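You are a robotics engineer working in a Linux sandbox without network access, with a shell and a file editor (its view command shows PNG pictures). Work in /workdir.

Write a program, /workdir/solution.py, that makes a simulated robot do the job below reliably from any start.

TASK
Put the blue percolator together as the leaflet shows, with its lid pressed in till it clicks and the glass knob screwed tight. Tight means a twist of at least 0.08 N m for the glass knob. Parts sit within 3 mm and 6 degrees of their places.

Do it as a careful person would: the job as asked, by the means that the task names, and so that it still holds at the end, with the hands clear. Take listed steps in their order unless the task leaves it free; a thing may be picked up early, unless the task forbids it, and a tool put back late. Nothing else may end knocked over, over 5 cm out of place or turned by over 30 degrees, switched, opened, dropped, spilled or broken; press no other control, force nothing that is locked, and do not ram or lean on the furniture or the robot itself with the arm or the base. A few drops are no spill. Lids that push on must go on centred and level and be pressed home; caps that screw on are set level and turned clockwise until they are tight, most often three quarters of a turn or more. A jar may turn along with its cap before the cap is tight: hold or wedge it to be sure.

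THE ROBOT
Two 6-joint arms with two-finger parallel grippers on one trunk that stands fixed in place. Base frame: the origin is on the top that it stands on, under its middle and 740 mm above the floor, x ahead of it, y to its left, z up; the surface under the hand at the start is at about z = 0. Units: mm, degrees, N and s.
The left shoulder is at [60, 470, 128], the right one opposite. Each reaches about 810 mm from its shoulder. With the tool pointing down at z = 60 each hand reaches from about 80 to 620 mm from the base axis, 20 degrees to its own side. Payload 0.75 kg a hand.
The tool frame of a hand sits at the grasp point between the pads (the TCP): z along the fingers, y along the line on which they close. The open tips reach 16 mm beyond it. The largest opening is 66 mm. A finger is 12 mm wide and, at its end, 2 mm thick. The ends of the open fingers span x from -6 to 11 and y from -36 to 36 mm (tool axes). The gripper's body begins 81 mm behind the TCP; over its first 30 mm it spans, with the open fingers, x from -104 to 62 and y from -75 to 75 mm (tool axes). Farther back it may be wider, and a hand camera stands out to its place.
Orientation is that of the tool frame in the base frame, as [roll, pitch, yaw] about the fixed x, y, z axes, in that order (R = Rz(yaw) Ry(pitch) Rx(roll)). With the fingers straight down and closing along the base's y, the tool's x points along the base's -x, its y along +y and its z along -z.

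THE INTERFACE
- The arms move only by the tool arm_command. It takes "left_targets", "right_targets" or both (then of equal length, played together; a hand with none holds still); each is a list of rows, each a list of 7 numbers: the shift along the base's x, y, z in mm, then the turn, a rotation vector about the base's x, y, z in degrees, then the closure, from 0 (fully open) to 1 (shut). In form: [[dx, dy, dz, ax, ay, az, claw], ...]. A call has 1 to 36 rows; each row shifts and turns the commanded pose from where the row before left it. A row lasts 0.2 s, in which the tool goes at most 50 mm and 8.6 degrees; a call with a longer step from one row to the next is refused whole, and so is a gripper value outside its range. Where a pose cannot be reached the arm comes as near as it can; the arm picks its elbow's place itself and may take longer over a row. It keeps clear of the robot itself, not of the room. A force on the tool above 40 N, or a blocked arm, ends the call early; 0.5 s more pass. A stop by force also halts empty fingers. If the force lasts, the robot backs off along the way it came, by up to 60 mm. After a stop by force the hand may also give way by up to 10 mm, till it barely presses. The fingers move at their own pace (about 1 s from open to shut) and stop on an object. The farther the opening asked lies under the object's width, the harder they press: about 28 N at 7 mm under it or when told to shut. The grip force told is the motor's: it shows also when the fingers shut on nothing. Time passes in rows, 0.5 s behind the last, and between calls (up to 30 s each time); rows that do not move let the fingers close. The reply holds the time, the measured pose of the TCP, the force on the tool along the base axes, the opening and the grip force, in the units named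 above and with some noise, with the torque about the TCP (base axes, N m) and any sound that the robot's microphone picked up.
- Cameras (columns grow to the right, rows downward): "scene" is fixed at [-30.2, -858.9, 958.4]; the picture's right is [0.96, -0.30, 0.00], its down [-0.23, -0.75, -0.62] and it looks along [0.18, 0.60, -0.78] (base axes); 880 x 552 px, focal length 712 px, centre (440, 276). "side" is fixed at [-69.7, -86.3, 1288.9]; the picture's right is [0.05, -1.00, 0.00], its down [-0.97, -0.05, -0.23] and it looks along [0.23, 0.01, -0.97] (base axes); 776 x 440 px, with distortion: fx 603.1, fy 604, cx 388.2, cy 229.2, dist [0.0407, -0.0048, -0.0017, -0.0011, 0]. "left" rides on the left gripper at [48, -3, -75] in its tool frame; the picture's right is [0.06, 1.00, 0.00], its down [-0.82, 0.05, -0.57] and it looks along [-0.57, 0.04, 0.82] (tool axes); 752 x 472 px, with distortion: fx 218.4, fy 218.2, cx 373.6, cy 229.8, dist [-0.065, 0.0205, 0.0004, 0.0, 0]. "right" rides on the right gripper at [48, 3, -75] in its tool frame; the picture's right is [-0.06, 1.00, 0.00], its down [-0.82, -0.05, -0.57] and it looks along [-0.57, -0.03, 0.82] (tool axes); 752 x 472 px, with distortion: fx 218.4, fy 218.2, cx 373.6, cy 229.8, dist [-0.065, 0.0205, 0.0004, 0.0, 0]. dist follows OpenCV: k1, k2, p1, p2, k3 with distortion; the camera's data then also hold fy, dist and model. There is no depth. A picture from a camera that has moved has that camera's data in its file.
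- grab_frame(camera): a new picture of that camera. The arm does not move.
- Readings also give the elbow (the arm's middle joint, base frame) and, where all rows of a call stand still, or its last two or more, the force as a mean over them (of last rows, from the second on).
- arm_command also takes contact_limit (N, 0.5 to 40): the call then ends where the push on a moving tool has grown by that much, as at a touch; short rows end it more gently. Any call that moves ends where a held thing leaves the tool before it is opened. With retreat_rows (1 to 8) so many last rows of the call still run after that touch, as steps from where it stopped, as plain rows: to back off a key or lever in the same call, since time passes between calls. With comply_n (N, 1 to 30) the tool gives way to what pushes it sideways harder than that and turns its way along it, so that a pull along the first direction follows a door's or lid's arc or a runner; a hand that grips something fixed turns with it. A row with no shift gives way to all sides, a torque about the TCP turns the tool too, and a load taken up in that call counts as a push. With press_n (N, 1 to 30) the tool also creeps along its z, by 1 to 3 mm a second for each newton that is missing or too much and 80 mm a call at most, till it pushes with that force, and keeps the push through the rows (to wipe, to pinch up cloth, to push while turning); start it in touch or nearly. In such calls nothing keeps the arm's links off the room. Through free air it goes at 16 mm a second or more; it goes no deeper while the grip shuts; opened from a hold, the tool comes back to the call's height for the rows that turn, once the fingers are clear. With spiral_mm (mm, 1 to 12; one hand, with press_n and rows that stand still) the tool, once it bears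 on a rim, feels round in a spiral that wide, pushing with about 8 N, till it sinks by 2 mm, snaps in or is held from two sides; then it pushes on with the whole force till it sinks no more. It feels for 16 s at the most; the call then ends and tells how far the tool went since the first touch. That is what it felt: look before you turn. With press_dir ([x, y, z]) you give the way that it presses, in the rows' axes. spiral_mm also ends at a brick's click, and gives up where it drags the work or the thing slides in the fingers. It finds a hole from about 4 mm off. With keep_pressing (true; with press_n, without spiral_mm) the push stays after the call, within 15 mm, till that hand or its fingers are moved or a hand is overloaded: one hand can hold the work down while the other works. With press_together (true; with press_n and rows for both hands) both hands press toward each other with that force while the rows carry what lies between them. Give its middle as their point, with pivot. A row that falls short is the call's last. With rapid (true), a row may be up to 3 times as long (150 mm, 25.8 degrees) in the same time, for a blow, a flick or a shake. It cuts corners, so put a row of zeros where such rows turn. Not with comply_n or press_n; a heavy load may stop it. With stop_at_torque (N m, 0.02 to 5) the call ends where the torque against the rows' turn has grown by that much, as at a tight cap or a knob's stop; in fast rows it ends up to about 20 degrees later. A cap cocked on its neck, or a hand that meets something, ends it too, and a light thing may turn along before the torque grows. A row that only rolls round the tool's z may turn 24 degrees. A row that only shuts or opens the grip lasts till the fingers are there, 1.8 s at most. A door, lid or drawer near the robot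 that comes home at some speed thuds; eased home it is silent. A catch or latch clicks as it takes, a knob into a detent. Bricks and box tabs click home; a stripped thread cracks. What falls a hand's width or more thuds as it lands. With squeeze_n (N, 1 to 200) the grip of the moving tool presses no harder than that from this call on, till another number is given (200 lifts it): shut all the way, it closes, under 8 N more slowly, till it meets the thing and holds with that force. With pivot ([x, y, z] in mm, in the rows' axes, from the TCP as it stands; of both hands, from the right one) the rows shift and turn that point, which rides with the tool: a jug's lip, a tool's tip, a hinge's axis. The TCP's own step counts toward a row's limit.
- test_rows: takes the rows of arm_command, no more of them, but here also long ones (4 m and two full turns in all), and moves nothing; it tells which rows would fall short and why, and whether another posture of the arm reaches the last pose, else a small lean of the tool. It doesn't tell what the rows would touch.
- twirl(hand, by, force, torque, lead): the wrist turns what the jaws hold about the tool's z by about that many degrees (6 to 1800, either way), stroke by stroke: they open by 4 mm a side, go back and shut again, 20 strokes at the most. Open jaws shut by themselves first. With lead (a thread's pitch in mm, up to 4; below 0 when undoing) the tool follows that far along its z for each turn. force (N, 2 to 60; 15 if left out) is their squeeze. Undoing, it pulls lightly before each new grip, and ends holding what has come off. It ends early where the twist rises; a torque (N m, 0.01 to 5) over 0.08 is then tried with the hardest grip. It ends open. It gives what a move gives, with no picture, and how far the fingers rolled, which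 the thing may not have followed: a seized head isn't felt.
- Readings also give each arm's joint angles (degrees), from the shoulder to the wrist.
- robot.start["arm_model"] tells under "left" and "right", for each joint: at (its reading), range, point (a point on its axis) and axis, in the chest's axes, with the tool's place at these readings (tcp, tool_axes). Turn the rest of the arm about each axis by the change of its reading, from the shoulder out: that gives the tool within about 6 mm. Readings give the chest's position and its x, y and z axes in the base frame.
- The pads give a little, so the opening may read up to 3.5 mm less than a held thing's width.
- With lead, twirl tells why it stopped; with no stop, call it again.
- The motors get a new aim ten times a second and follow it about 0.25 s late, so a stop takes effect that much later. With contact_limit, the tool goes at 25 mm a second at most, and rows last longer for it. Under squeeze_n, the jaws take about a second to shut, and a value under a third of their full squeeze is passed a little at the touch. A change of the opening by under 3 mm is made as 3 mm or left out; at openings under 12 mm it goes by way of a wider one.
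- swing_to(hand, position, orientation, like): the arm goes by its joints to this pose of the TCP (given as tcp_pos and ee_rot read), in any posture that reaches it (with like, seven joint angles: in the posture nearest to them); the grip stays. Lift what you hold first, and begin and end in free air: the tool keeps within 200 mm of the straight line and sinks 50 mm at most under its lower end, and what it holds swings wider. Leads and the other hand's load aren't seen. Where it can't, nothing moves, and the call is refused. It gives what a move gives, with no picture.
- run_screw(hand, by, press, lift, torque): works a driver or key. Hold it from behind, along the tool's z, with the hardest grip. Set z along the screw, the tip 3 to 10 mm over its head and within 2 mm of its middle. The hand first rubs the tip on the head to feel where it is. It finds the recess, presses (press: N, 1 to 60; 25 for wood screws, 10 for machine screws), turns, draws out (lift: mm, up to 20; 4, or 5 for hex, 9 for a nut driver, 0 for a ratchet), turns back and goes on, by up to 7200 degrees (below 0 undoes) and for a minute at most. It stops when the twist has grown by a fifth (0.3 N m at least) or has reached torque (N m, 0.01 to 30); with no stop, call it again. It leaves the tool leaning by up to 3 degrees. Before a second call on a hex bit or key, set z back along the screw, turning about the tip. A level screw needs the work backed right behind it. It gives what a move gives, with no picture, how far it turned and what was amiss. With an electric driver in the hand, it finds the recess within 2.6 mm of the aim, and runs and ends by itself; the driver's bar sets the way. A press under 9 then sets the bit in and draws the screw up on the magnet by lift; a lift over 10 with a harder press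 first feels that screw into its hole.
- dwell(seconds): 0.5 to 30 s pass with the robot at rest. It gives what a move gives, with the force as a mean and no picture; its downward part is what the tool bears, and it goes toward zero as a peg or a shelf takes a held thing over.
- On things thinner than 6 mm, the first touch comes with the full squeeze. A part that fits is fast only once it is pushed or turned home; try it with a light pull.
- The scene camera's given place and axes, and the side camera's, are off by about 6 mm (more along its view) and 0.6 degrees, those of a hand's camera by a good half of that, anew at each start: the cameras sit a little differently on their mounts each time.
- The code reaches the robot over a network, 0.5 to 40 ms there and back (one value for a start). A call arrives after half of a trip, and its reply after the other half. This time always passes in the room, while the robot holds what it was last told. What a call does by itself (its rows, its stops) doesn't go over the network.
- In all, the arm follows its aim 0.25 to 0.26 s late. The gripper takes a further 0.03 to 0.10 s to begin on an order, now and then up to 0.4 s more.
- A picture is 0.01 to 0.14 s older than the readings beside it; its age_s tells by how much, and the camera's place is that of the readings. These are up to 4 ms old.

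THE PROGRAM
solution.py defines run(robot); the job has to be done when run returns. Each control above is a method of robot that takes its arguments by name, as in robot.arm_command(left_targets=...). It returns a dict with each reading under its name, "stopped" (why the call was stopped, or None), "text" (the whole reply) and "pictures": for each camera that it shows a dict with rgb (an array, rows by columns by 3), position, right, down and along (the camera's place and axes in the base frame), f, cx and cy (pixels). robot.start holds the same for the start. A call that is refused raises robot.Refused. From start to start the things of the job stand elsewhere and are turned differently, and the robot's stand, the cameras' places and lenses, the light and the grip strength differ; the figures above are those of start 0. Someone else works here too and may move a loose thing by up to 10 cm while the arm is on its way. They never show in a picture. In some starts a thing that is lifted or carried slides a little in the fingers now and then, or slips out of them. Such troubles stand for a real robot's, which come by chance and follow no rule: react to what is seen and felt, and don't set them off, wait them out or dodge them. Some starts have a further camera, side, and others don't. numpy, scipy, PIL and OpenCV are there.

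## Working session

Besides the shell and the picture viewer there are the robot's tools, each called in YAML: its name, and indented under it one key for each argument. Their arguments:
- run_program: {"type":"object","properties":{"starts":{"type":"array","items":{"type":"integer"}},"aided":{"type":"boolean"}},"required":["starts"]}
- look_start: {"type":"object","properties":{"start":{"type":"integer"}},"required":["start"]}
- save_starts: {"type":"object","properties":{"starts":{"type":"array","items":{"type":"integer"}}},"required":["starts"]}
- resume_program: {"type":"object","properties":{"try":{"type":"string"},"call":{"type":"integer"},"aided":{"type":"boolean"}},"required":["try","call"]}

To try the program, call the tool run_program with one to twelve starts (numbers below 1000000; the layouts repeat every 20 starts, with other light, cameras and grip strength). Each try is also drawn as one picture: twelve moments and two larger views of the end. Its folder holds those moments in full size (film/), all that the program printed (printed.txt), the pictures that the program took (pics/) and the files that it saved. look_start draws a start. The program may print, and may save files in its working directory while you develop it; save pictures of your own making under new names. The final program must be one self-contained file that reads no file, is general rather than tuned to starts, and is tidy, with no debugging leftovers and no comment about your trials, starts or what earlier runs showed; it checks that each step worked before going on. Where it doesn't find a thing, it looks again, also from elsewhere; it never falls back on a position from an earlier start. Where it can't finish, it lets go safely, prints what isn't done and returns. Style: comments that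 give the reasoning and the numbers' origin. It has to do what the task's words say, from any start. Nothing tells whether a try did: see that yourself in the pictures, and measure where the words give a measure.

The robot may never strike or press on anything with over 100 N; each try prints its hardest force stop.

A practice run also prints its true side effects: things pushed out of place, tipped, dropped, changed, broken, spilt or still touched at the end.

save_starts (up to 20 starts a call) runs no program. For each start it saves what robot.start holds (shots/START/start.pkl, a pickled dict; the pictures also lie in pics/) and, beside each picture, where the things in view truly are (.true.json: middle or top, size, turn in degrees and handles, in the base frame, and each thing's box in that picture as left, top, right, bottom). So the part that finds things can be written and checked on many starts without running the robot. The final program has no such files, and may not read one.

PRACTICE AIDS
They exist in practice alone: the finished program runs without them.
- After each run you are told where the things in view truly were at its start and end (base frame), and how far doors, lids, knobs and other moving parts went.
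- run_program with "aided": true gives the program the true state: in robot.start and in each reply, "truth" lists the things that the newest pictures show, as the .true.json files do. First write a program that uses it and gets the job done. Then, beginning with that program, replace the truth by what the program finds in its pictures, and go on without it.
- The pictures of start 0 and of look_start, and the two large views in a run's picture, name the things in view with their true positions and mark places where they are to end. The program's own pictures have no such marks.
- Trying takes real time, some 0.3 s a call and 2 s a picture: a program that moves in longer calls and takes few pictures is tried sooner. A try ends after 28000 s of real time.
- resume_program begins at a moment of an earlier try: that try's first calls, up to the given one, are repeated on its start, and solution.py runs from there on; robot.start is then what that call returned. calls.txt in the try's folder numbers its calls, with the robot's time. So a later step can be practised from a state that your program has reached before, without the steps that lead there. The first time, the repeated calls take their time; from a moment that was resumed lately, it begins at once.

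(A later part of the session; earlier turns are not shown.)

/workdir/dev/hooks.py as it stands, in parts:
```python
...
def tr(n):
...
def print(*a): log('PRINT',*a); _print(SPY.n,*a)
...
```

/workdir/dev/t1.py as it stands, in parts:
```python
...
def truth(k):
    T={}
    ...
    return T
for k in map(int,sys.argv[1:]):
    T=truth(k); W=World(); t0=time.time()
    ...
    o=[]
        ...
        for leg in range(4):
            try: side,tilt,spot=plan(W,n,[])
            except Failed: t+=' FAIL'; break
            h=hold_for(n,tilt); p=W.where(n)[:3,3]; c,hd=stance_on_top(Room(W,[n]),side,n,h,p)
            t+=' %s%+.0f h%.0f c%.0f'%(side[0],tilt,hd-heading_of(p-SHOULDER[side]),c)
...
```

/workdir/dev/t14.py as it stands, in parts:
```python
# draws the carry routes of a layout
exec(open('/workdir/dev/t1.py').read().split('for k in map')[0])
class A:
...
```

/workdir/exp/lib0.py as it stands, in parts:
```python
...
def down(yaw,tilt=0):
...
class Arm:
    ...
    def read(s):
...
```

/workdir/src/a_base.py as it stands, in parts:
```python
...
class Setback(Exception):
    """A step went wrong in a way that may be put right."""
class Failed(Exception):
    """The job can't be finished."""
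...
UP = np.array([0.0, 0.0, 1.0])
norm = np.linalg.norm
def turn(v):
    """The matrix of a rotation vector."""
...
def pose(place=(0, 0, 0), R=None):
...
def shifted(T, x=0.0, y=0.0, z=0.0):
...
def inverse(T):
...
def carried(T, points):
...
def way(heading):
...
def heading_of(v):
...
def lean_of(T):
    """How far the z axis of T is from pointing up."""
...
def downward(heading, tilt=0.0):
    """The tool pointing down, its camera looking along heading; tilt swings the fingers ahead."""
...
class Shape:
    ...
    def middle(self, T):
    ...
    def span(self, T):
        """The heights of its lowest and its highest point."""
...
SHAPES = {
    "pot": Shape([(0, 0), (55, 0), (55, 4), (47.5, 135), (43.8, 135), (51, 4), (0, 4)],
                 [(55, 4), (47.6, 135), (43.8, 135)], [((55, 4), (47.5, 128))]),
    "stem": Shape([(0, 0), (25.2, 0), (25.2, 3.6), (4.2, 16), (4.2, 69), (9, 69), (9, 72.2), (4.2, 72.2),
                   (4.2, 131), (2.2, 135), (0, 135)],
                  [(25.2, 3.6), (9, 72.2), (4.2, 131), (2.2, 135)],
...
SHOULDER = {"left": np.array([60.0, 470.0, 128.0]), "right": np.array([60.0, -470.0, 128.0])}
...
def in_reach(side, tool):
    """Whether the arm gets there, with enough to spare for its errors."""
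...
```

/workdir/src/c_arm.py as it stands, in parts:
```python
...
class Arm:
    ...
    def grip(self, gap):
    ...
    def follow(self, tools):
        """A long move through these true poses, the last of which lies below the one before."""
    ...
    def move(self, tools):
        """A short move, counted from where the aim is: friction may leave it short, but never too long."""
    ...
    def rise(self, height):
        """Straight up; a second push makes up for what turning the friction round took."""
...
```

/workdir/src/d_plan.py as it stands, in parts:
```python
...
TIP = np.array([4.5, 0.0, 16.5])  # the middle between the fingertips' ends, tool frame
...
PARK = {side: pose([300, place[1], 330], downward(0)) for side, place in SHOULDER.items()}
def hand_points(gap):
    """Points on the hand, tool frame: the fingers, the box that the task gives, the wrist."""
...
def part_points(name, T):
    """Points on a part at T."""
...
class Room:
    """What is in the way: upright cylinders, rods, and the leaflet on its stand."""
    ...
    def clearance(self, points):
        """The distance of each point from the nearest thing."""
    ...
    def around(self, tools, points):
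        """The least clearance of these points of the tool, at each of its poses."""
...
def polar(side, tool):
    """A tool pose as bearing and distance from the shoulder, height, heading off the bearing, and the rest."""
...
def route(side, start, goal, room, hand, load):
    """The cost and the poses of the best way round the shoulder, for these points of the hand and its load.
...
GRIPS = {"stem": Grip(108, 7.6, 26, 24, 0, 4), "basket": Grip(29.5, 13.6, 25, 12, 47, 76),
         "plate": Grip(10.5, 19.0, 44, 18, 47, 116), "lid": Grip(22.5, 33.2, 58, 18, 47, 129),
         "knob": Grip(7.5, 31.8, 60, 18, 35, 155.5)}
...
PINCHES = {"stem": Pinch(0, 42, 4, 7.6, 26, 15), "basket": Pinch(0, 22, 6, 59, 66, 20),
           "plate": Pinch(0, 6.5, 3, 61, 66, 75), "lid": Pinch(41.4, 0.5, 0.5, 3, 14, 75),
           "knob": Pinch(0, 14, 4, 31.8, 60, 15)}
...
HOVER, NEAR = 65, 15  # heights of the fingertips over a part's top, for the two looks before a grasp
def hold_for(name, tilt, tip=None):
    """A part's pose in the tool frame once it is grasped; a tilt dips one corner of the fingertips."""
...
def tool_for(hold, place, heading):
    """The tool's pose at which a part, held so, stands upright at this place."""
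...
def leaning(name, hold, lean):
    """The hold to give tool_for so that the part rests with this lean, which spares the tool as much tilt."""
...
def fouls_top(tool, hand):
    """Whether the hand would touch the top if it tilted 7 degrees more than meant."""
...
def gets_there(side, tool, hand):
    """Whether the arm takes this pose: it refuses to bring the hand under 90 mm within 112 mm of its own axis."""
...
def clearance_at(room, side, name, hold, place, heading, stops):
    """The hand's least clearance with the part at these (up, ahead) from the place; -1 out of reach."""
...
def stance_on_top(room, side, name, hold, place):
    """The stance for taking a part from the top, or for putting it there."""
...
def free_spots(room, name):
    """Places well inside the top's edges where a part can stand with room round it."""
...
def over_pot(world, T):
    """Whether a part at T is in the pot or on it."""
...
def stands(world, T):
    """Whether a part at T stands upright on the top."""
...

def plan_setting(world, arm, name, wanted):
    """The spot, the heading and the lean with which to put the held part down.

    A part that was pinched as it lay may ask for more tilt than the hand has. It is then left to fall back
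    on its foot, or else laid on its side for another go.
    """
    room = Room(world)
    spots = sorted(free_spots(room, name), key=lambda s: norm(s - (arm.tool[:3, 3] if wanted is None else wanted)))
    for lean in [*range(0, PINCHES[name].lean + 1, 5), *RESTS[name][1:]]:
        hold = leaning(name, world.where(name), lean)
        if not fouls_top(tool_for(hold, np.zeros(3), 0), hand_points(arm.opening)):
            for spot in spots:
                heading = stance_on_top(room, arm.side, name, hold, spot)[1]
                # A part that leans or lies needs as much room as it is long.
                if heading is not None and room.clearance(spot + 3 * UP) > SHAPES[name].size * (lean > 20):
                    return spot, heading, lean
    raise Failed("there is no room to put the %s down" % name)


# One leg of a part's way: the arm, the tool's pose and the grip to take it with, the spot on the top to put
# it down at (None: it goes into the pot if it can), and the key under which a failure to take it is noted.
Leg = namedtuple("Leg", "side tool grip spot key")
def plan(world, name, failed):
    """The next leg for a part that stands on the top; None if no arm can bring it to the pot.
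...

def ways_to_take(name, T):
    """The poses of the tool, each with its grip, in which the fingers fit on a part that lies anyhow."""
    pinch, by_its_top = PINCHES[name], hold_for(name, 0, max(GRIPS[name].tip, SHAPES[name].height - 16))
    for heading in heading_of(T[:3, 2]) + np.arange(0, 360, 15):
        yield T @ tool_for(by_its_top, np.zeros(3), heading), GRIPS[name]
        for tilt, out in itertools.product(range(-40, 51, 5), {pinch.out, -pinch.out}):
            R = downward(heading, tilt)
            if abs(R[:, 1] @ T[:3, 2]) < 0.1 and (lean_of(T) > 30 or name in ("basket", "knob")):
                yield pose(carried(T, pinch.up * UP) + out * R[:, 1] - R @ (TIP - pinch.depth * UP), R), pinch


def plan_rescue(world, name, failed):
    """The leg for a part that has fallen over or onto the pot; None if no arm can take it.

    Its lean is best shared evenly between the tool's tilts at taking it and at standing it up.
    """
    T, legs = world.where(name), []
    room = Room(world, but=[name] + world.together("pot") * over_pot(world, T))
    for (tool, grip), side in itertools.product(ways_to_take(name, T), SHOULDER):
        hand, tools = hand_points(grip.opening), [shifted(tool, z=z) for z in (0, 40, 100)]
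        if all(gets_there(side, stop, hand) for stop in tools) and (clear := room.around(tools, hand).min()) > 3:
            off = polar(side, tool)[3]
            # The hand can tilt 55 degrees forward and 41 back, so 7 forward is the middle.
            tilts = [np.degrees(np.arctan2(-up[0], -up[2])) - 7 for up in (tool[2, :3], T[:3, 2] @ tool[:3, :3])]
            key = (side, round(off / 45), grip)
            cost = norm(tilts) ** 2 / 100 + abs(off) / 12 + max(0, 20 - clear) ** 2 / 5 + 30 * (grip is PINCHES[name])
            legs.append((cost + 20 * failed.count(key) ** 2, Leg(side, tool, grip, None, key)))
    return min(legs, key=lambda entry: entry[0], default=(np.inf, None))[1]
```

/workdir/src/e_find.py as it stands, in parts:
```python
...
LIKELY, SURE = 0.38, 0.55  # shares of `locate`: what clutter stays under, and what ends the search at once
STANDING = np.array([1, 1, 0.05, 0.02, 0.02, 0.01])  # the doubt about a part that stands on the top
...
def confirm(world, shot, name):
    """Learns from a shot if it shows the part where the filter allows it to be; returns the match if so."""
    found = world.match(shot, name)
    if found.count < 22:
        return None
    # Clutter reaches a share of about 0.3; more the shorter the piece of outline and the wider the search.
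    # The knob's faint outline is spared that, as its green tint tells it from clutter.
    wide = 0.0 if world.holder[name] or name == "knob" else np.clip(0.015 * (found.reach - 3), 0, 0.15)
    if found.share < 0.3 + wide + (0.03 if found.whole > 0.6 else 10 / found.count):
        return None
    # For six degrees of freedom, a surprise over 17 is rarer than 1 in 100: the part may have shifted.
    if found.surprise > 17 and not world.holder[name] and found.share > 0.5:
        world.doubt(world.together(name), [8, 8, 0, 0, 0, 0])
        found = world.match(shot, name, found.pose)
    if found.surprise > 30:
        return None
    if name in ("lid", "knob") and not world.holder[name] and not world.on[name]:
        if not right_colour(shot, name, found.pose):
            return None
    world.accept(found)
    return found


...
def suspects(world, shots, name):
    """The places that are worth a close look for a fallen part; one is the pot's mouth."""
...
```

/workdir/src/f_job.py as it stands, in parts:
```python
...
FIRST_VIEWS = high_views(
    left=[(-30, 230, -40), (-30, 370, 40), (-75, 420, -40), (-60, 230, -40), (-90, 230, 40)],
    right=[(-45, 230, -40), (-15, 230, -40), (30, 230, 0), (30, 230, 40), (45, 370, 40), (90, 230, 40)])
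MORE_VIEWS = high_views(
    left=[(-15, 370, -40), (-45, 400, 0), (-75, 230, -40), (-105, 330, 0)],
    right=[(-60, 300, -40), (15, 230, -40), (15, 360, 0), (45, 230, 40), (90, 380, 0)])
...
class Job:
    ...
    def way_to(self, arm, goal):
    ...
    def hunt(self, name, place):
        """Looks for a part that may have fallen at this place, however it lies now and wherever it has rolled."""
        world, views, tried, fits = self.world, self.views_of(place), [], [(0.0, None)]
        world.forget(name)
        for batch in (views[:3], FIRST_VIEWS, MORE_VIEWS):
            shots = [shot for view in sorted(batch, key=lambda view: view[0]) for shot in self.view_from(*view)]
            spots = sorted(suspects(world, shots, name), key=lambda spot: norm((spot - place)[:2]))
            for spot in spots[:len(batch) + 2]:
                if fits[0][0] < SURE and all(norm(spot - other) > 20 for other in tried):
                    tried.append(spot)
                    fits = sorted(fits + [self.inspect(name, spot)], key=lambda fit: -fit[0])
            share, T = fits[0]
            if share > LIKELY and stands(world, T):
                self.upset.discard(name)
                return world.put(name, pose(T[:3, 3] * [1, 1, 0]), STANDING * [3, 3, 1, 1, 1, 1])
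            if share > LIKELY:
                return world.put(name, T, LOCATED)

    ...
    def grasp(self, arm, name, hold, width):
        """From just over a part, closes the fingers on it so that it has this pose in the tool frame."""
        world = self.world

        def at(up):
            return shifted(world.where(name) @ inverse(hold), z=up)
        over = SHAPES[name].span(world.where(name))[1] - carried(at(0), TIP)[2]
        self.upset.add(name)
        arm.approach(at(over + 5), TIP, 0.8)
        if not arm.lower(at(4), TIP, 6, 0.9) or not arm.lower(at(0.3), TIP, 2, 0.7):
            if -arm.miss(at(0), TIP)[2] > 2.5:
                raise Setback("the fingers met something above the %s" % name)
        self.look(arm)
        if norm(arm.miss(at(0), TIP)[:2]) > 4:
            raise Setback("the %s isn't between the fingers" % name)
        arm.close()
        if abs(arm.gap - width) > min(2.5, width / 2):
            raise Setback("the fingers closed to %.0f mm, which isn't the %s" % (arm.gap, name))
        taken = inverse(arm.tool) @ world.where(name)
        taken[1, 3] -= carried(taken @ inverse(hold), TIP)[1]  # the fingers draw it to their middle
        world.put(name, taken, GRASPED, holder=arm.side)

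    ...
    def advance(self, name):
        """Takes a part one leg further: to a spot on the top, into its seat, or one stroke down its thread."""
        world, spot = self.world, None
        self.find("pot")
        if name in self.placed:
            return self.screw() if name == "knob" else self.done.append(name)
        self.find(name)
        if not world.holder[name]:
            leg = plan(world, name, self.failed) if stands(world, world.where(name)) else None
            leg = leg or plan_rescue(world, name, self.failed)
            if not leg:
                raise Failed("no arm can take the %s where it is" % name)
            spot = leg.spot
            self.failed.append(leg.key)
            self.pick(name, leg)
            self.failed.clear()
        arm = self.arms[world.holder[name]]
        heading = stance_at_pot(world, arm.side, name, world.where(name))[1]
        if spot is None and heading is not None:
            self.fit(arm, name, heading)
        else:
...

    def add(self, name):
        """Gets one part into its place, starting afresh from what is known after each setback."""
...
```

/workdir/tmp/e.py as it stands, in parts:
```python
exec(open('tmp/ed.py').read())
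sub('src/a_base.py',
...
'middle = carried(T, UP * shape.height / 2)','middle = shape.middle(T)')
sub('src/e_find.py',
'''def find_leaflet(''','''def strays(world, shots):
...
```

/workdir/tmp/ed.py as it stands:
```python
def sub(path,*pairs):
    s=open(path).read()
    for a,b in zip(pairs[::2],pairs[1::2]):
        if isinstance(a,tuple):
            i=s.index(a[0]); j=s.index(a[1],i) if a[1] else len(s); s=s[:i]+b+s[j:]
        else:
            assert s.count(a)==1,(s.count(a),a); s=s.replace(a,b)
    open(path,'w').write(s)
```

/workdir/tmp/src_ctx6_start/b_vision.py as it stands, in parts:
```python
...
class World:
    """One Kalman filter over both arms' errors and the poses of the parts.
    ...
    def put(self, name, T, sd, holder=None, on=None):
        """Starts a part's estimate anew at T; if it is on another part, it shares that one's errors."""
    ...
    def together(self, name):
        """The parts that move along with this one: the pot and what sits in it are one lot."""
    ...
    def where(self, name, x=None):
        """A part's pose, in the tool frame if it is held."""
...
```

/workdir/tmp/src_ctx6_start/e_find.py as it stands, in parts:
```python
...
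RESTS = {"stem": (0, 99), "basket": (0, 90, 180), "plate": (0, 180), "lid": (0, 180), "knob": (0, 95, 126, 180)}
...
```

```bash
cd /workdir && python3 - <<'E'
exec(open('tmp/ed.py').read())
sub('src/f_job.py',
'''        for batch in (views[:3], FIRST_VIEWS, MORE_VIEWS):
''','''        for batch, most in ((views[:3], 3), (FIRST_VIEWS, 8), (MORE_VIEWS, 12)):
''',
'''            spots = sorted(suspects(world, shots, name), key=lambda spot: norm((spot - place)[:2]))
            for spot in spots[:len(batch) + 2]:
                if fits[0][0] < SURE and all(norm(spot - other) > 20 for other in tried):
''','''            for spot in sorted(suspects(world, shots, name), key=lambda spot: norm((spot - place)[:2])):
                if fits[0][0] < SURE and len(tried) < most and all(norm(spot - other) > 20 for other in tried):
''')
sub('src/e_find.py','''not world.holder[name] and not world.on[name]:
        if not right_colour''','''not world.holder[name] and world.where(name)[2, 3] < 60:
        if not right_colour''')
s=open('dev/t1.py').read()
s=s.replace("""            try: side,tilt,spot=plan(W,n,[])
            except Failed: t+=' FAIL'; break
""","""            L=plan(W,n,[])
            if not L: t+=' FAIL'; break
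            (side,tilt),spot=L.key,L.spot
""");open('dev/t1.py','w').write(s)
E
cat > dev/t17.py <<'E'
# coverage of rescue plans for parts dropped along their way
src=open('/workdir/dev/t1.py').read(); exec(src[:src.index('for k in map')])
from types import SimpleNamespace as NS
from collections import Counter,defaultdict
rng=np.random.default_rng(int(os.environ.get('S',0))); R=defaultdict(Counter)
def sim(W,n,T):
    W.put(n,T,STANDING); t=''
    for i in range(6):
        T=W.where(n)
        if stands(W,T) and any(np.isfinite(stance_on_top(Room(W,[n]),s,n,hold_for(n,k*GRIPS[n].tilt),T[:3,3])[0]) for s in SHOULDER for k in (0,.5,1,-.5,-1)): return i,t
        L=plan_rescue(W,n,[])
        if not L: return 'notake%d'%i,t
        if route(L.side,PARK[L.side],shifted(L.tool,z=110),Room(W),hand_points(66),np.zeros((0,3)))[1] is None: return 'noroute',t
        W.put(n,inverse(L.tool)@T,STANDING,holder=L.side); arm=NS(side=L.side,tool=L.tool,opening=L.grip.opening)
        try: spot,h,lean=plan_setting(W,arm,n,None)
        except Failed: return 'noset',t
        tool=tool_for(leaning(n,W.where(n),lean),spot,h); t+=' %s %s>%s l%d'%(L.side[0],polar(L.side,L.tool)[[1,3,5]].round(),polar(L.side,tool)[[1,3,5]].round(),lean)
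        if route(L.side,shifted(L.tool,z=35),shifted(tool,z=55),Room(W),hand_points(L.grip.width),part_points(n,W.where(n)))[1] is None: return 'noroute2',t
        W.put(n,pose(spot) if lean<=PINCHES[n].lean else tool@W.where(n),STANDING)
    return 'loop',t
for k in map(int,sys.argv[1:]):
    T=truth(k); W=World()
    for n in SHAPES: W.put(n,pose([*T[n]['centre'][:2],0]),STANDING)
    W.leaflet=pose([*T['leaflet']['centre'][:2],0],turn([0,0,T['leaflet']['yaw']])); W.handles=[T['pot']['yaw'],T['pot']['yaw']+180]
    for n in GRIPS:
        p0,p1=W.where(n)[:3,3],W.where('pot')[:3,3]
        for lean in RESTS[n]:
          for kind in ('way','pot'):
            while True:
                p=p0+rng.uniform()*(p1-p0)+rng.normal(size=3)*[25,25,0] if kind=='way' else p1+(70+SHAPES[n].radius+rng.uniform(-8,20))*way(rng.uniform(0,360))
                if Room(W,[n]).clearance(p+3*UP)>SHAPES[n].radius: break
            P=pose(R=turn(lean*way(rng.uniform(0,360)))); P=shifted(P,*p-SHAPES[n].middle(P)*[1,1,0]-SHAPES[n].span(P)[0]*UP)
            t0=time.time(); r,t=sim(W,n,P); R[n,lean,kind][r]+=1
            if os.environ.get('V'): print(k,n,lean,kind,p[:2].round(),r,t,'%.1fs'%(time.time()-t0))
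        W.put(n,shifted(W.where('pot'),z=GRIPS[n].seat),STANDING,on='pot')
for k,v in R.items(): print(k,dict(v))
E
time V=1 python3 dev/t17.py 13 | head -30
```

```text
13 stem 0 way [ 120. -181.] 0  0.0s
13 stem 0 pot [ -31. -333.] 0  0.0s
13 stem 99 way [ 108. -196.] 2  r [300. 142. -35.]>[433. -16. -35.] l99 r [446. -16.  30.]>[463. 106. -69.] l0 0.6s
13 stem 99 pot [ 117. -333.] notake0  0.0s
13 basket 0 way [ 145. -125.] 0  0.1s
13 basket 0 pot [ -25. -336.] 0  0.1s
13 basket 90 way [ 108. -184.] loop  l [653. -28. -35.]>[619. -15. -35.] l90 r [330.  -1.   5.]>[330. -15.   5.] l90 r [329. -15.   0.]>[329. -15.   0.] l90 r [329. -15.   0.]>[329. -15.   0.] l90 r [329. -15.   0.]>[329. -15.   0.] l90 r [329. -15.   0.]>[329. -15.   0.] l90 0.7s
13 basket 90 pot [ -35. -307.] 2  r [188. -95. -30.]>[352. -90. -30.] l90 r [352.  91. -50.]>[352.  88.  40.] l0 0.3s
13 basket 180 way [ 112. -175.] loop  r [310. -13.  40.]>[324.  91. -50.] l90 r [324.  90. -25.]>[324. 135. -25.] l90 r [329. -44.  10.]>[331.   0.  10.] l90 r [330.   0.   5.]>[330. -15.   5.] l90 r [329. -15.   0.]>[329. -15.   0.] l90 r [329. -15.   0.]>[329. -15.   0.] l90 1.3s
13 basket 180 pot [ 152. -208.] loop  r [288.   4.  40.]>[310.  91. -50.] l90 r [310.  90. -20.]>[310.  90. -20.] l90 r [310.  90. -20.]>[310.  90. -20.] l90 r [310.  90. -20.]>[310.  90. -20.] l90 r [310.  90. -20.]>[310.  90. -20.] l90 r [310.  90. -20.]>[310.  90. -20.] l90 1.3s
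13 plate 0 way [147. -48.] 0  0.0s
13 plate 0 pot [ 140. -210.] 0  0.1s
13 plate 180 way [135.  -7.] 1  r [476. -53.  40.]>[470.  61. -65.] l75 0.8s
13 plate 180 pot [  -9. -333.] notake0  0.3s
13 lid 0 way [ 249. -287.] 0  0.0s
13 lid 0 pot [ -48. -333.] 0  0.0s
13 lid 180 way [ 299. -289.] 1  r [314.  -4.  40.]>[276.  60. -70.] l70 1.1s
13 lid 180 pot [ -16. -180.] 1  r [295.  20.  40.]>[313.  95. -70.] l70 1.2s
13 knob 0 way [ 234. -544.] 0  0.0s
13 knob 0 pot [  21. -169.] 1  r [311.  -7.  15.]>[327. -29.  15.] l0 1.0s
13 knob 95 way [ 112. -310.] notake0  0.1s
13 knob 95 pot [  59. -160.] notake0  0.1s
13 knob 126 way [ 112. -357.] notake0  0.0s
13 knob 126 pot [ -26. -308.] notake0  0.1s
13 knob 180 way [ 239. -569.] loop  r [214. -33.  40.]>[217.  62. -45.] l95 r [ 217. -118.   10.]>[227. -29.  10.] l95 r [226. -29.   5.]>[225. -44.   5.] l95 r [223. -44.  -5.]>[224.  15.  -5.] l95 r [219.  15. -30.]>[219.  15. -30.] l95 r [219.  15. -30.]>[219.  15. -30.] l95 1.1s
13 knob 180 pot [  -7. -209.] noroute  r [280.  22.  40.]>[ 326. -121.  -45.] l95 0.8s
('stem', 0, 'way') {0: 1}
('stem', 0, 'pot') {0: 1}
('stem', 99, 'way') {2: 1}
('stem', 99, 'pot') {'notake0': 1}
real	0m11.272s
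user	0m11.250s
sys	0m0.019s
```

```bash
cd /workdir && python3 - <<'E'
exec(open('tmp/ed.py').read())
sub('src/d_plan.py',
('def plan_setting','# One leg of a part'),'',
('def ways_to_take',None),
'''def ways_to_take(name, T):
    """The poses of the tool in which the fingers fit on a part that lies anyhow, each with its grip and its cost."""
    pinch, by_its_top = PINCHES[name], hold_for(name, 0, max(GRIPS[name].tip, SHAPES[name].height - 16))
    for heading in heading_of(T[:3, 2]) + np.arange(0, 360, 15):
        yield T @ tool_for(by_its_top, np.zeros(3), heading), GRIPS[name], 0
        for tilt, out in itertools.product(range(-40, 51, 5), {pinch.out, -pinch.out}):
            R = downward(heading, tilt)
            tool = pose(carried(T, pinch.up * UP) + out * R[:, 1] - R @ (TIP - pinch.depth * UP), R)
            if abs(R[:, 1] @ T[:3, 2]) < 0.1 and (lean_of(T) > 30 or name in ("basket", "knob")):
                yield tool, pinch, 30
            elif name == "knob":  # round enough to be taken from any side, if only to be laid down elsewhere
                yield tool, pinch, 200


def strain(tool, up):
    """How far the tool's tilt against this direction is from 7 degrees, the middle of what the top allows."""
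    x, _, z = up @ tool[:3, :3]
    return abs(np.degrees(np.arctan2(-x, -z)) - 7)


def plan_rescue(world, name, T, failed=()):
    """The leg for a part at T that has fallen over, onto the pot or into a tight place; None if there is none.

    Its lean is best shared evenly between the tool's tilts at taking it and at standing it up.
    """
    room, legs = Room(world, but=[name] + world.together("pot") * over_pot(world, T)), []
    for (tool, grip, cost), side in itertools.product(ways_to_take(name, T), SHOULDER):
        off = polar(side, tool)[3]
        leg = Leg(side, tool, grip, None, (side, round(off / 45), grip))
        cost += (strain(tool, UP) ** 2 + strain(tool, T[:3, 2]) ** 2 * (cost < 200)) / 100 + abs(off) / 12
        legs.append((cost + 20 * failed.count(leg.key) ** 2, leg))
    best = (np.inf, None)
    for cost, leg in sorted(legs, key=lambda entry: entry[0]):
        if cost < best[0] and in_reach(leg.side, leg.tool):
            hand, tools = hand_points(leg.grip.opening), [shifted(leg.tool, z=z) for z in (0, 40, 100)]
            if all(gets_there(leg.side, T, hand) for T in tools) and (clear := room.around(tools, hand).min()) > 3:
                best = min(best, (cost + max(0, 20 - clear) ** 2 / 5, leg), key=lambda entry: entry[0])
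    return best[1]


def plan_setting(world, arm, name, wanted):
    """The spot, the heading and the lean with which to put the held part down.

    A part that was pinched as it lay may ask for more tilt than the hand has. It is then left to fall back
    on its foot, or else laid on its side where and how it can be stood up with the next grip.
    """
    room = Room(world)
    spots = sorted(free_spots(room, name), key=lambda s: norm(s - (arm.tool[:3, 3] if wanted is None else wanted)))
    for lean in [*range(0, PINCHES[name].lean + 1, 5), *RESTS[name][1:]]:
        hold = leaning(name, world.where(name), lean)
        if fouls_top(tool_for(hold, np.zeros(3), 0), hand_points(arm.opening)):
            continue
        for spot in spots:
            if lean <= PINCHES[name].lean:
                heading = stance_on_top(room, arm.side, name, hold, spot)[1]
                if heading is not None:
                    return spot, heading, lean
            elif room.clearance(spot + 3 * UP) > 100:
                for heading in heading_of(spot - SHOULDER[arm.side]) + np.array([90, -90, 45, -45, 0]):
                    if clearance_at(room, arm.side, name, hold, spot, heading, [(0, 0), (HOVER, 0)]) > 20:
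                        T = tool_for(hold, spot, heading) @ world.where(name)
                        leg = plan_rescue(world, name, T)
                        if leg and strain(leg.tool, UP) > 38:
                            return spot, heading, lean
    raise Failed("there is no room to put the %s down" % name)
''')
sub('src/f_job.py','plan_rescue(world, name, self.failed)','plan_rescue(world, name, world.where(name), self.failed)')
sub('dev/t17.py','plan_rescue(W,n,[])','plan_rescue(W,n,T)')
E
(time V=1 python3 dev/t17.py 0 1 2 3 4 5 6 7 8 9 > tmp/c1.txt) 2>&1 | grep real & (V=1 S=1 python3 dev/t17.py 10 11 12 13 14 15 16 17 18 19 > tmp/c2.txt); wait; grep "^(" tmp/c1.txt > tmp/x1;  grep "^(" tmp/c2.txt | sed 's/.*) //' | paste tmp/x1 -; grep -hE "loop|noset|noroute" tmp/c1.txt tmp/c2.txt | grep -v "^(" | cut -c1-200 | head -30
```

```text
real	1m30.743s
('stem', 0, 'way') {0: 10}	{0: 10}
('stem', 0, 'pot') {0: 10}	{0: 10}
('stem', 99, 'way') {1: 4, 'notake0': 4, 2: 2}	{'notake0': 3, 1: 6, 2: 1}
('stem', 99, 'pot') {'notake0': 6, 2: 3, 1: 1}	{'notake0': 7, 2: 2, 'noroute': 1}
('basket', 0, 'way') {0: 10}	{0: 10}
('basket', 0, 'pot') {0: 9, 1: 1}	{0: 9, 'notake0': 1}
('basket', 90, 'way') {1: 9, 2: 1}	{1: 7, 2: 3}
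('basket', 90, 'pot') {1: 2, 'notake0': 2, 2: 6}	{1: 3, 'notake0': 5, 2: 2}
('basket', 180, 'way') {2: 10}	{2: 10}
('basket', 180, 'pot') {2: 8, 3: 1, 'notake0': 1}	{2: 9, 3: 1}
('plate', 0, 'way') {0: 10}	{0: 10}
('plate', 0, 'pot') {0: 7, 'notake0': 3}	{0: 6, 'notake0': 3, 1: 1}
('plate', 180, 'way') {1: 10}	{1: 9, 2: 1}
('plate', 180, 'pot') {2: 1, 1: 7, 'loop': 1, 'notake0': 1}	{2: 2, 'notake0': 2, 1: 6}
('lid', 0, 'way') {0: 10}	{0: 10}
('lid', 0, 'pot') {0: 10}	{0: 8, 'notake0': 2}
('lid', 180, 'way') {1: 10}	{1: 10}
('lid', 180, 'pot') {1: 9, 2: 1}	{1: 9, 2: 1}
('knob', 0, 'way') {1: 3, 0: 7}	{0: 10}
('knob', 0, 'pot') {1: 4, 0: 3, 'notake0': 3}	{1: 6, 0: 4}
('knob', 95, 'way') {2: 6, 1: 4}	{2: 8, 1: 2}
('knob', 95, 'pot') {2: 5, 'loop': 1, 'notake0': 1, 1: 2, 3: 1}	{2: 6, 'notake0': 3, 'noset': 1}
('knob', 126, 'way') {3: 1, 2: 9}	{2: 6, 'notake0': 3, 3: 1}
('knob', 126, 'pot') {2: 4, 3: 4, 'noset': 1, 'notake0': 1}	{3: 3, 2: 7}
('knob', 180, 'way') {2: 10}	{2: 8, 'notake0': 2}
('knob', 180, 'pot') {2: 10}	{2: 9, 'notake0': 1}
1 knob 95 pot [254. -69.] loop  r [ 438. -155.   25.]>[448. 121. -55.] l15 r [444.  61. -20.]>[444.  60. -20.] l0 r [444.  61. -20.]>[444.  60. -20.] l0 r [444.  61. -20.]>[444.  60. -20.] l0 r [444. 
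6 plate 180 pot [ 346. -202.] loop  r [388.  63. -50.]>[532.  46. -50.] l180 l [670. -19. -50.]>[672. -45. -50.] l180 l [670. -18. -50.]>[672. -45. -50.] l180 l [670. -25. -50.]>[672. -45. -50.] l180 
7 knob 126 pot [ 305. -135.] noset  0.4s
13 stem 99 pot [ -21. -193.] noroute  0.1s
13 knob 95 pot [ 131. -338.] noset  0.3s
```

```bash
cd /workdir && python3 - <<'E'
exec(open('tmp/ed.py').read())
sub('src/d_plan.py',
('def ways_to_take',None),
'''def ways_to_take(name, T):
    """The poses of the tool in which the fingers fit on a part at T, each with its grip."""
    grip, pinch = GRIPS[name], PINCHES[name]
    for spin, tilt in itertools.product(heading_of(T[2, :3]) + np.arange(0, 360, 15), range(-180, 180, 5)):
        R = downward(spin, tilt)
        if T[2, :3] @ R[:, 2] > -0.62:  # over 52 degrees from pointing down, the hand would lie on the top
            continue
        if abs(tilt) <= (grip.tilt if name == "basket" else 40):
            hold = hold_for(name, tilt, max(grip.tip, SHAPES[name].height - 20))
            yield T @ tool_for(hold, np.zeros(3), spin), grip
        elif lean_of(T) > 30 or name == "basket":
            for out in {pinch.out, -pinch.out}:
                yield T @ pose(pinch.up * UP + out * R[:, 1] - R @ (TIP - pinch.depth * UP), R), pinch


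def can_rest(name, hold, lean):
    """Whether the hand clears the top when the part, held so, rests on it with this lean."""
    return not fouls_top(tool_for(leaning(name, hold, lean), np.zeros(3), 0), hand_points(PINCHES[name].opening))


def can_stand(name, hold):
    return can_rest(name, hold, min(PINCHES[name].lean, 180 - lean_of(hold)))


def plan_rescue(world, name, T, failed=()):
    """The leg for a part at T that has fallen over, onto the pot or into a tight place; None if there is none.

    Its lean is best shared evenly between the tool's tilts at taking it and at standing it up.
    """
    room, legs = Room(world, but=[name] + world.together("pot") * over_pot(world, T)), []
    ways = [(0, *entry) for entry in ways_to_take(name, T)]
    if name == "knob":  # it is round enough to be taken as if it stood, if only to be laid down elsewhere
        ways += [(300, *entry) for entry in ways_to_take(name, pose(SHAPES[name].middle(T) - 15 * UP))]
    for (cost, tool, grip), side in itertools.product(ways, SHOULDER):
        if in_reach(side, tool):
            off, hold = polar(side, tool)[3], inverse(tool) @ T
            leg = Leg(side, tool, grip, None, (side, round(off / 45), grip))
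            cost = cost or (180 - lean_of(hold)) ** 2 / 100 + 50 * (not can_stand(name, hold))
            legs.append((cost + (180 - lean_of(tool)) ** 2 / 100 + abs(off) / 12 + 20 * failed.count(leg.key) ** 2, leg))
    best = (np.inf, None)
    for cost, leg in sorted(legs, key=lambda entry: entry[0]):
        hand, tools = hand_points(leg.grip.opening), [shifted(leg.tool, z=z) for z in (0, 40, 100)]
        if cost < best[0] and all(gets_there(leg.side, tool, hand) for tool in tools):
            clear = room.around(tools, hand).min()
            if clear > 3 and cost + max(0, 20 - clear) ** 2 / 5 < best[0]:
                best = (cost + max(0, 20 - clear) ** 2 / 5, leg)
    return best[1]


def plan_setting(world, arm, name, wanted):
    """The spot (the wanted one, else a near and roomy one), the heading and the lean to put the held part down.

    A part that was pinched as it lay may ask for more tilt than the hand has. It is then left to fall back
    on its foot, or else laid down where and how the next grip can stand it up.
    """
    room, held, shoulder = Room(world), world.where(name), SHOULDER[arm.side]
    spots = free_spots(room, name)
    costs = norm(spots - arm.tool[:3, 3], axis=1) + 8 * np.maximum(0, 120 - room.clearance(spots + 3 * UP))
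    costs += 8 * np.maximum(0, norm(spots - shoulder, axis=1) - 500)
    spots = spots[np.argsort(costs * (spots != wanted).any(1))]
    for lean in [lean for lean in range(0, PINCHES[name].lean + 1, 5) if can_rest(name, held, lean)]:
        for spot in spots:
            heading = stance_on_top(room, arm.side, name, leaning(name, held, lean), spot)[1]
            if heading is not None:
                return spot, heading, lean
    leans = [lean for lean in (*RESTS[name][1:], 180 - lean_of(held)) if can_rest(name, held, lean)]
    for lean, spot, off in itertools.product(leans, spots[:20], (90, -90, 45, -45, 0)):
        hold, heading = leaning(name, held, lean), heading_of(spot - shoulder) + off
        if clearance_at(room, arm.side, name, hold, spot, heading, [(0, 0), (HOVER, 0)]) > 20:
            T = tool_for(hold, spot, heading) @ held
            leg = plan_rescue(world, name, T)
            if leg and (name == "knob" and lean > 100 or can_stand(name, inverse(leg.tool) @ T)):
                return spot, heading, lean
    raise Failed("there is no room to put the %s down" % name)
''')
E
cat > tmp/cov.sh <<'E'
cd /workdir
(time V=1 python3 dev/t17.py 0 1 2 3 4 5 6 7 8 9 > tmp/c1.txt) 2>&1 | tail -5 & (V=1 S=1 python3 dev/t17.py 10 11 12 13 14 15 16 17 18 19 > tmp/c2.txt); wait; grep "^(" tmp/c1.txt > tmp/x1;  grep "^(" tmp/c2.txt | sed 's/.*) //' | paste tmp/x1 -; grep -hE "loop|noset|noroute|way.*notake" tmp/c1.txt tmp/c2.txt | grep -v "^(" | cut -c1-200 | head -30
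E
bash tmp/cov.sh
```

```text
real	5m7.682s
user	5m3.770s
sys	0m0.046s
('stem', 0, 'way') {0: 10}	{0: 10}
('stem', 0, 'pot') {0: 10}	{0: 10}
('stem', 99, 'way') {2: 2, 1: 6, 'notake0': 2}	{1: 10}
('stem', 99, 'pot') {1: 4, 2: 5, 'notake0': 1}	{1: 4, 2: 6}
('basket', 0, 'way') {0: 10}	{0: 10}
('basket', 0, 'pot') {0: 9, 1: 1}	{0: 9, 'notake0': 1}
('basket', 90, 'way') {1: 10}	{1: 9, 2: 1}
('basket', 90, 'pot') {1: 5, 2: 4, 'notake0': 1}	{1: 9, 2: 1}
('basket', 180, 'way') {2: 9, 'noset': 1}	{2: 10}
('basket', 180, 'pot') {2: 8, 'noset': 1, 'notake0': 1}	{2: 8, 'noset': 2}
('plate', 0, 'way') {0: 10}	{0: 10}
('plate', 0, 'pot') {0: 7, 1: 2, 'notake0': 1}	{0: 6, 1: 3, 'notake0': 1}
('plate', 180, 'way') {1: 10}	{1: 10}
('plate', 180, 'pot') {2: 1, 1: 8, 'notake0': 1}	{1: 7, 'notake0': 2, 2: 1}
('lid', 0, 'way') {0: 10}	{0: 10}
('lid', 0, 'pot') {0: 10}	{0: 8, 1: 1, 'notake0': 1}
('lid', 180, 'way') {1: 10}	{1: 10}
('lid', 180, 'pot') {1: 10}	{1: 10}
('knob', 0, 'way') {1: 3, 0: 7}	{0: 10}
('knob', 0, 'pot') {1: 5, 0: 3, 'notake0': 2}	{1: 6, 0: 4}
('knob', 95, 'way') {2: 5, 1: 5}	{2: 8, 1: 2}
('knob', 95, 'pot') {2: 6, 1: 4}	{2: 7, 1: 2, 'notake0': 1}
('knob', 126, 'way') {2: 10}	{2: 7, 'notake0': 2, 3: 1}
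('knob', 126, 'pot') {2: 4, 3: 5, 'notake0': 1}	{3: 5, 2: 5}
('knob', 180, 'way') {2: 10}	{2: 7, 3: 2, 'notake0': 1}
('knob', 180, 'pot') {2: 10}	{2: 9, 'notake0': 1}
1 basket 180 pot [135. -27.] noset  49.5s
2 basket 180 way [202. 153.] noset  55.8s
5 stem 99 way [ 184. -150.] notake0  0.3s
8 stem 99 way [252. -87.] notake0  0.3s
11 basket 180 pot [  90. -213.] noset  23.2s
13 knob 126 way [ 115. -327.] notake0  0.5s
15 knob 126 way [ 146. -370.] notake0  0.5s
15 knob 180 way [ 200. -304.] notake0  1.0s
17 basket 180 pot [134. -46.] noset  63.0s
```

```bash
cd /workdir && python3 - <<'E'
exec(open('tmp/ed.py').read())
sub('src/d_plan.py','''            if leg and (name == "knob" and lean > 100 or can_stand(name, inverse(leg.tool) @ T)):
''','''            # No one grip turns a part by over 110 degrees.
            if leg and (can_stand(name, inverse(leg.tool) @ T) or lean > 110 + PINCHES[name].lean):
''')
sub('src/f_job.py','> min(2.5, width / 2)','> min(3.5, width / 2)')
E
cat > exp/e12.py <<'E'
# drops each part once, somewhere on its way to the pot, to practise the recovery
class Flip:
    def __init__(s,k,v): s.k,s.v=k,v
    def __float__(s): s.k-=1; return 1.0 if s.k>=0 else s.v
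DROPPED=set(); _bring=Job.bring
def bring(self,arm,name,above,heading):
    if name in DROPPED: return _bring(self,arm,name,above,heading)
    DROPPED.add(name); rng=np.random.default_rng(int(abs(above[0,3])*100)); wide=min(66,arm.gap+14)
    if rng.uniform()<{'stem':.6,'knob':.6}.get(name,0):
        tools=self.way_to(arm,shifted(above,z=25))[1]; k=rng.integers(1,max(2,len(tools)-3)); arm.claw=Flip(k,1-wide/66)
        try: arm.follow(tools[:k+3])
        finally: arm.claw=1-wide/66
    else:
        _bring(self,arm,name,above,heading)
        arm.move([shifted(above,*(arm.tool[:3,3]-above[:3,3])*rng.uniform(.1,1.3))]); arm.grip(wide)
    arm.rise(30); arm.grip(0); SPY.grab_frame(camera='side'); print('DROPPED',tr(name),'from',arm.tool[:3,3])
    raise Setback('dropped')
Job.bring=bring
E
./build.sh exp/e12.py
```

```text
2067 solution.py
```

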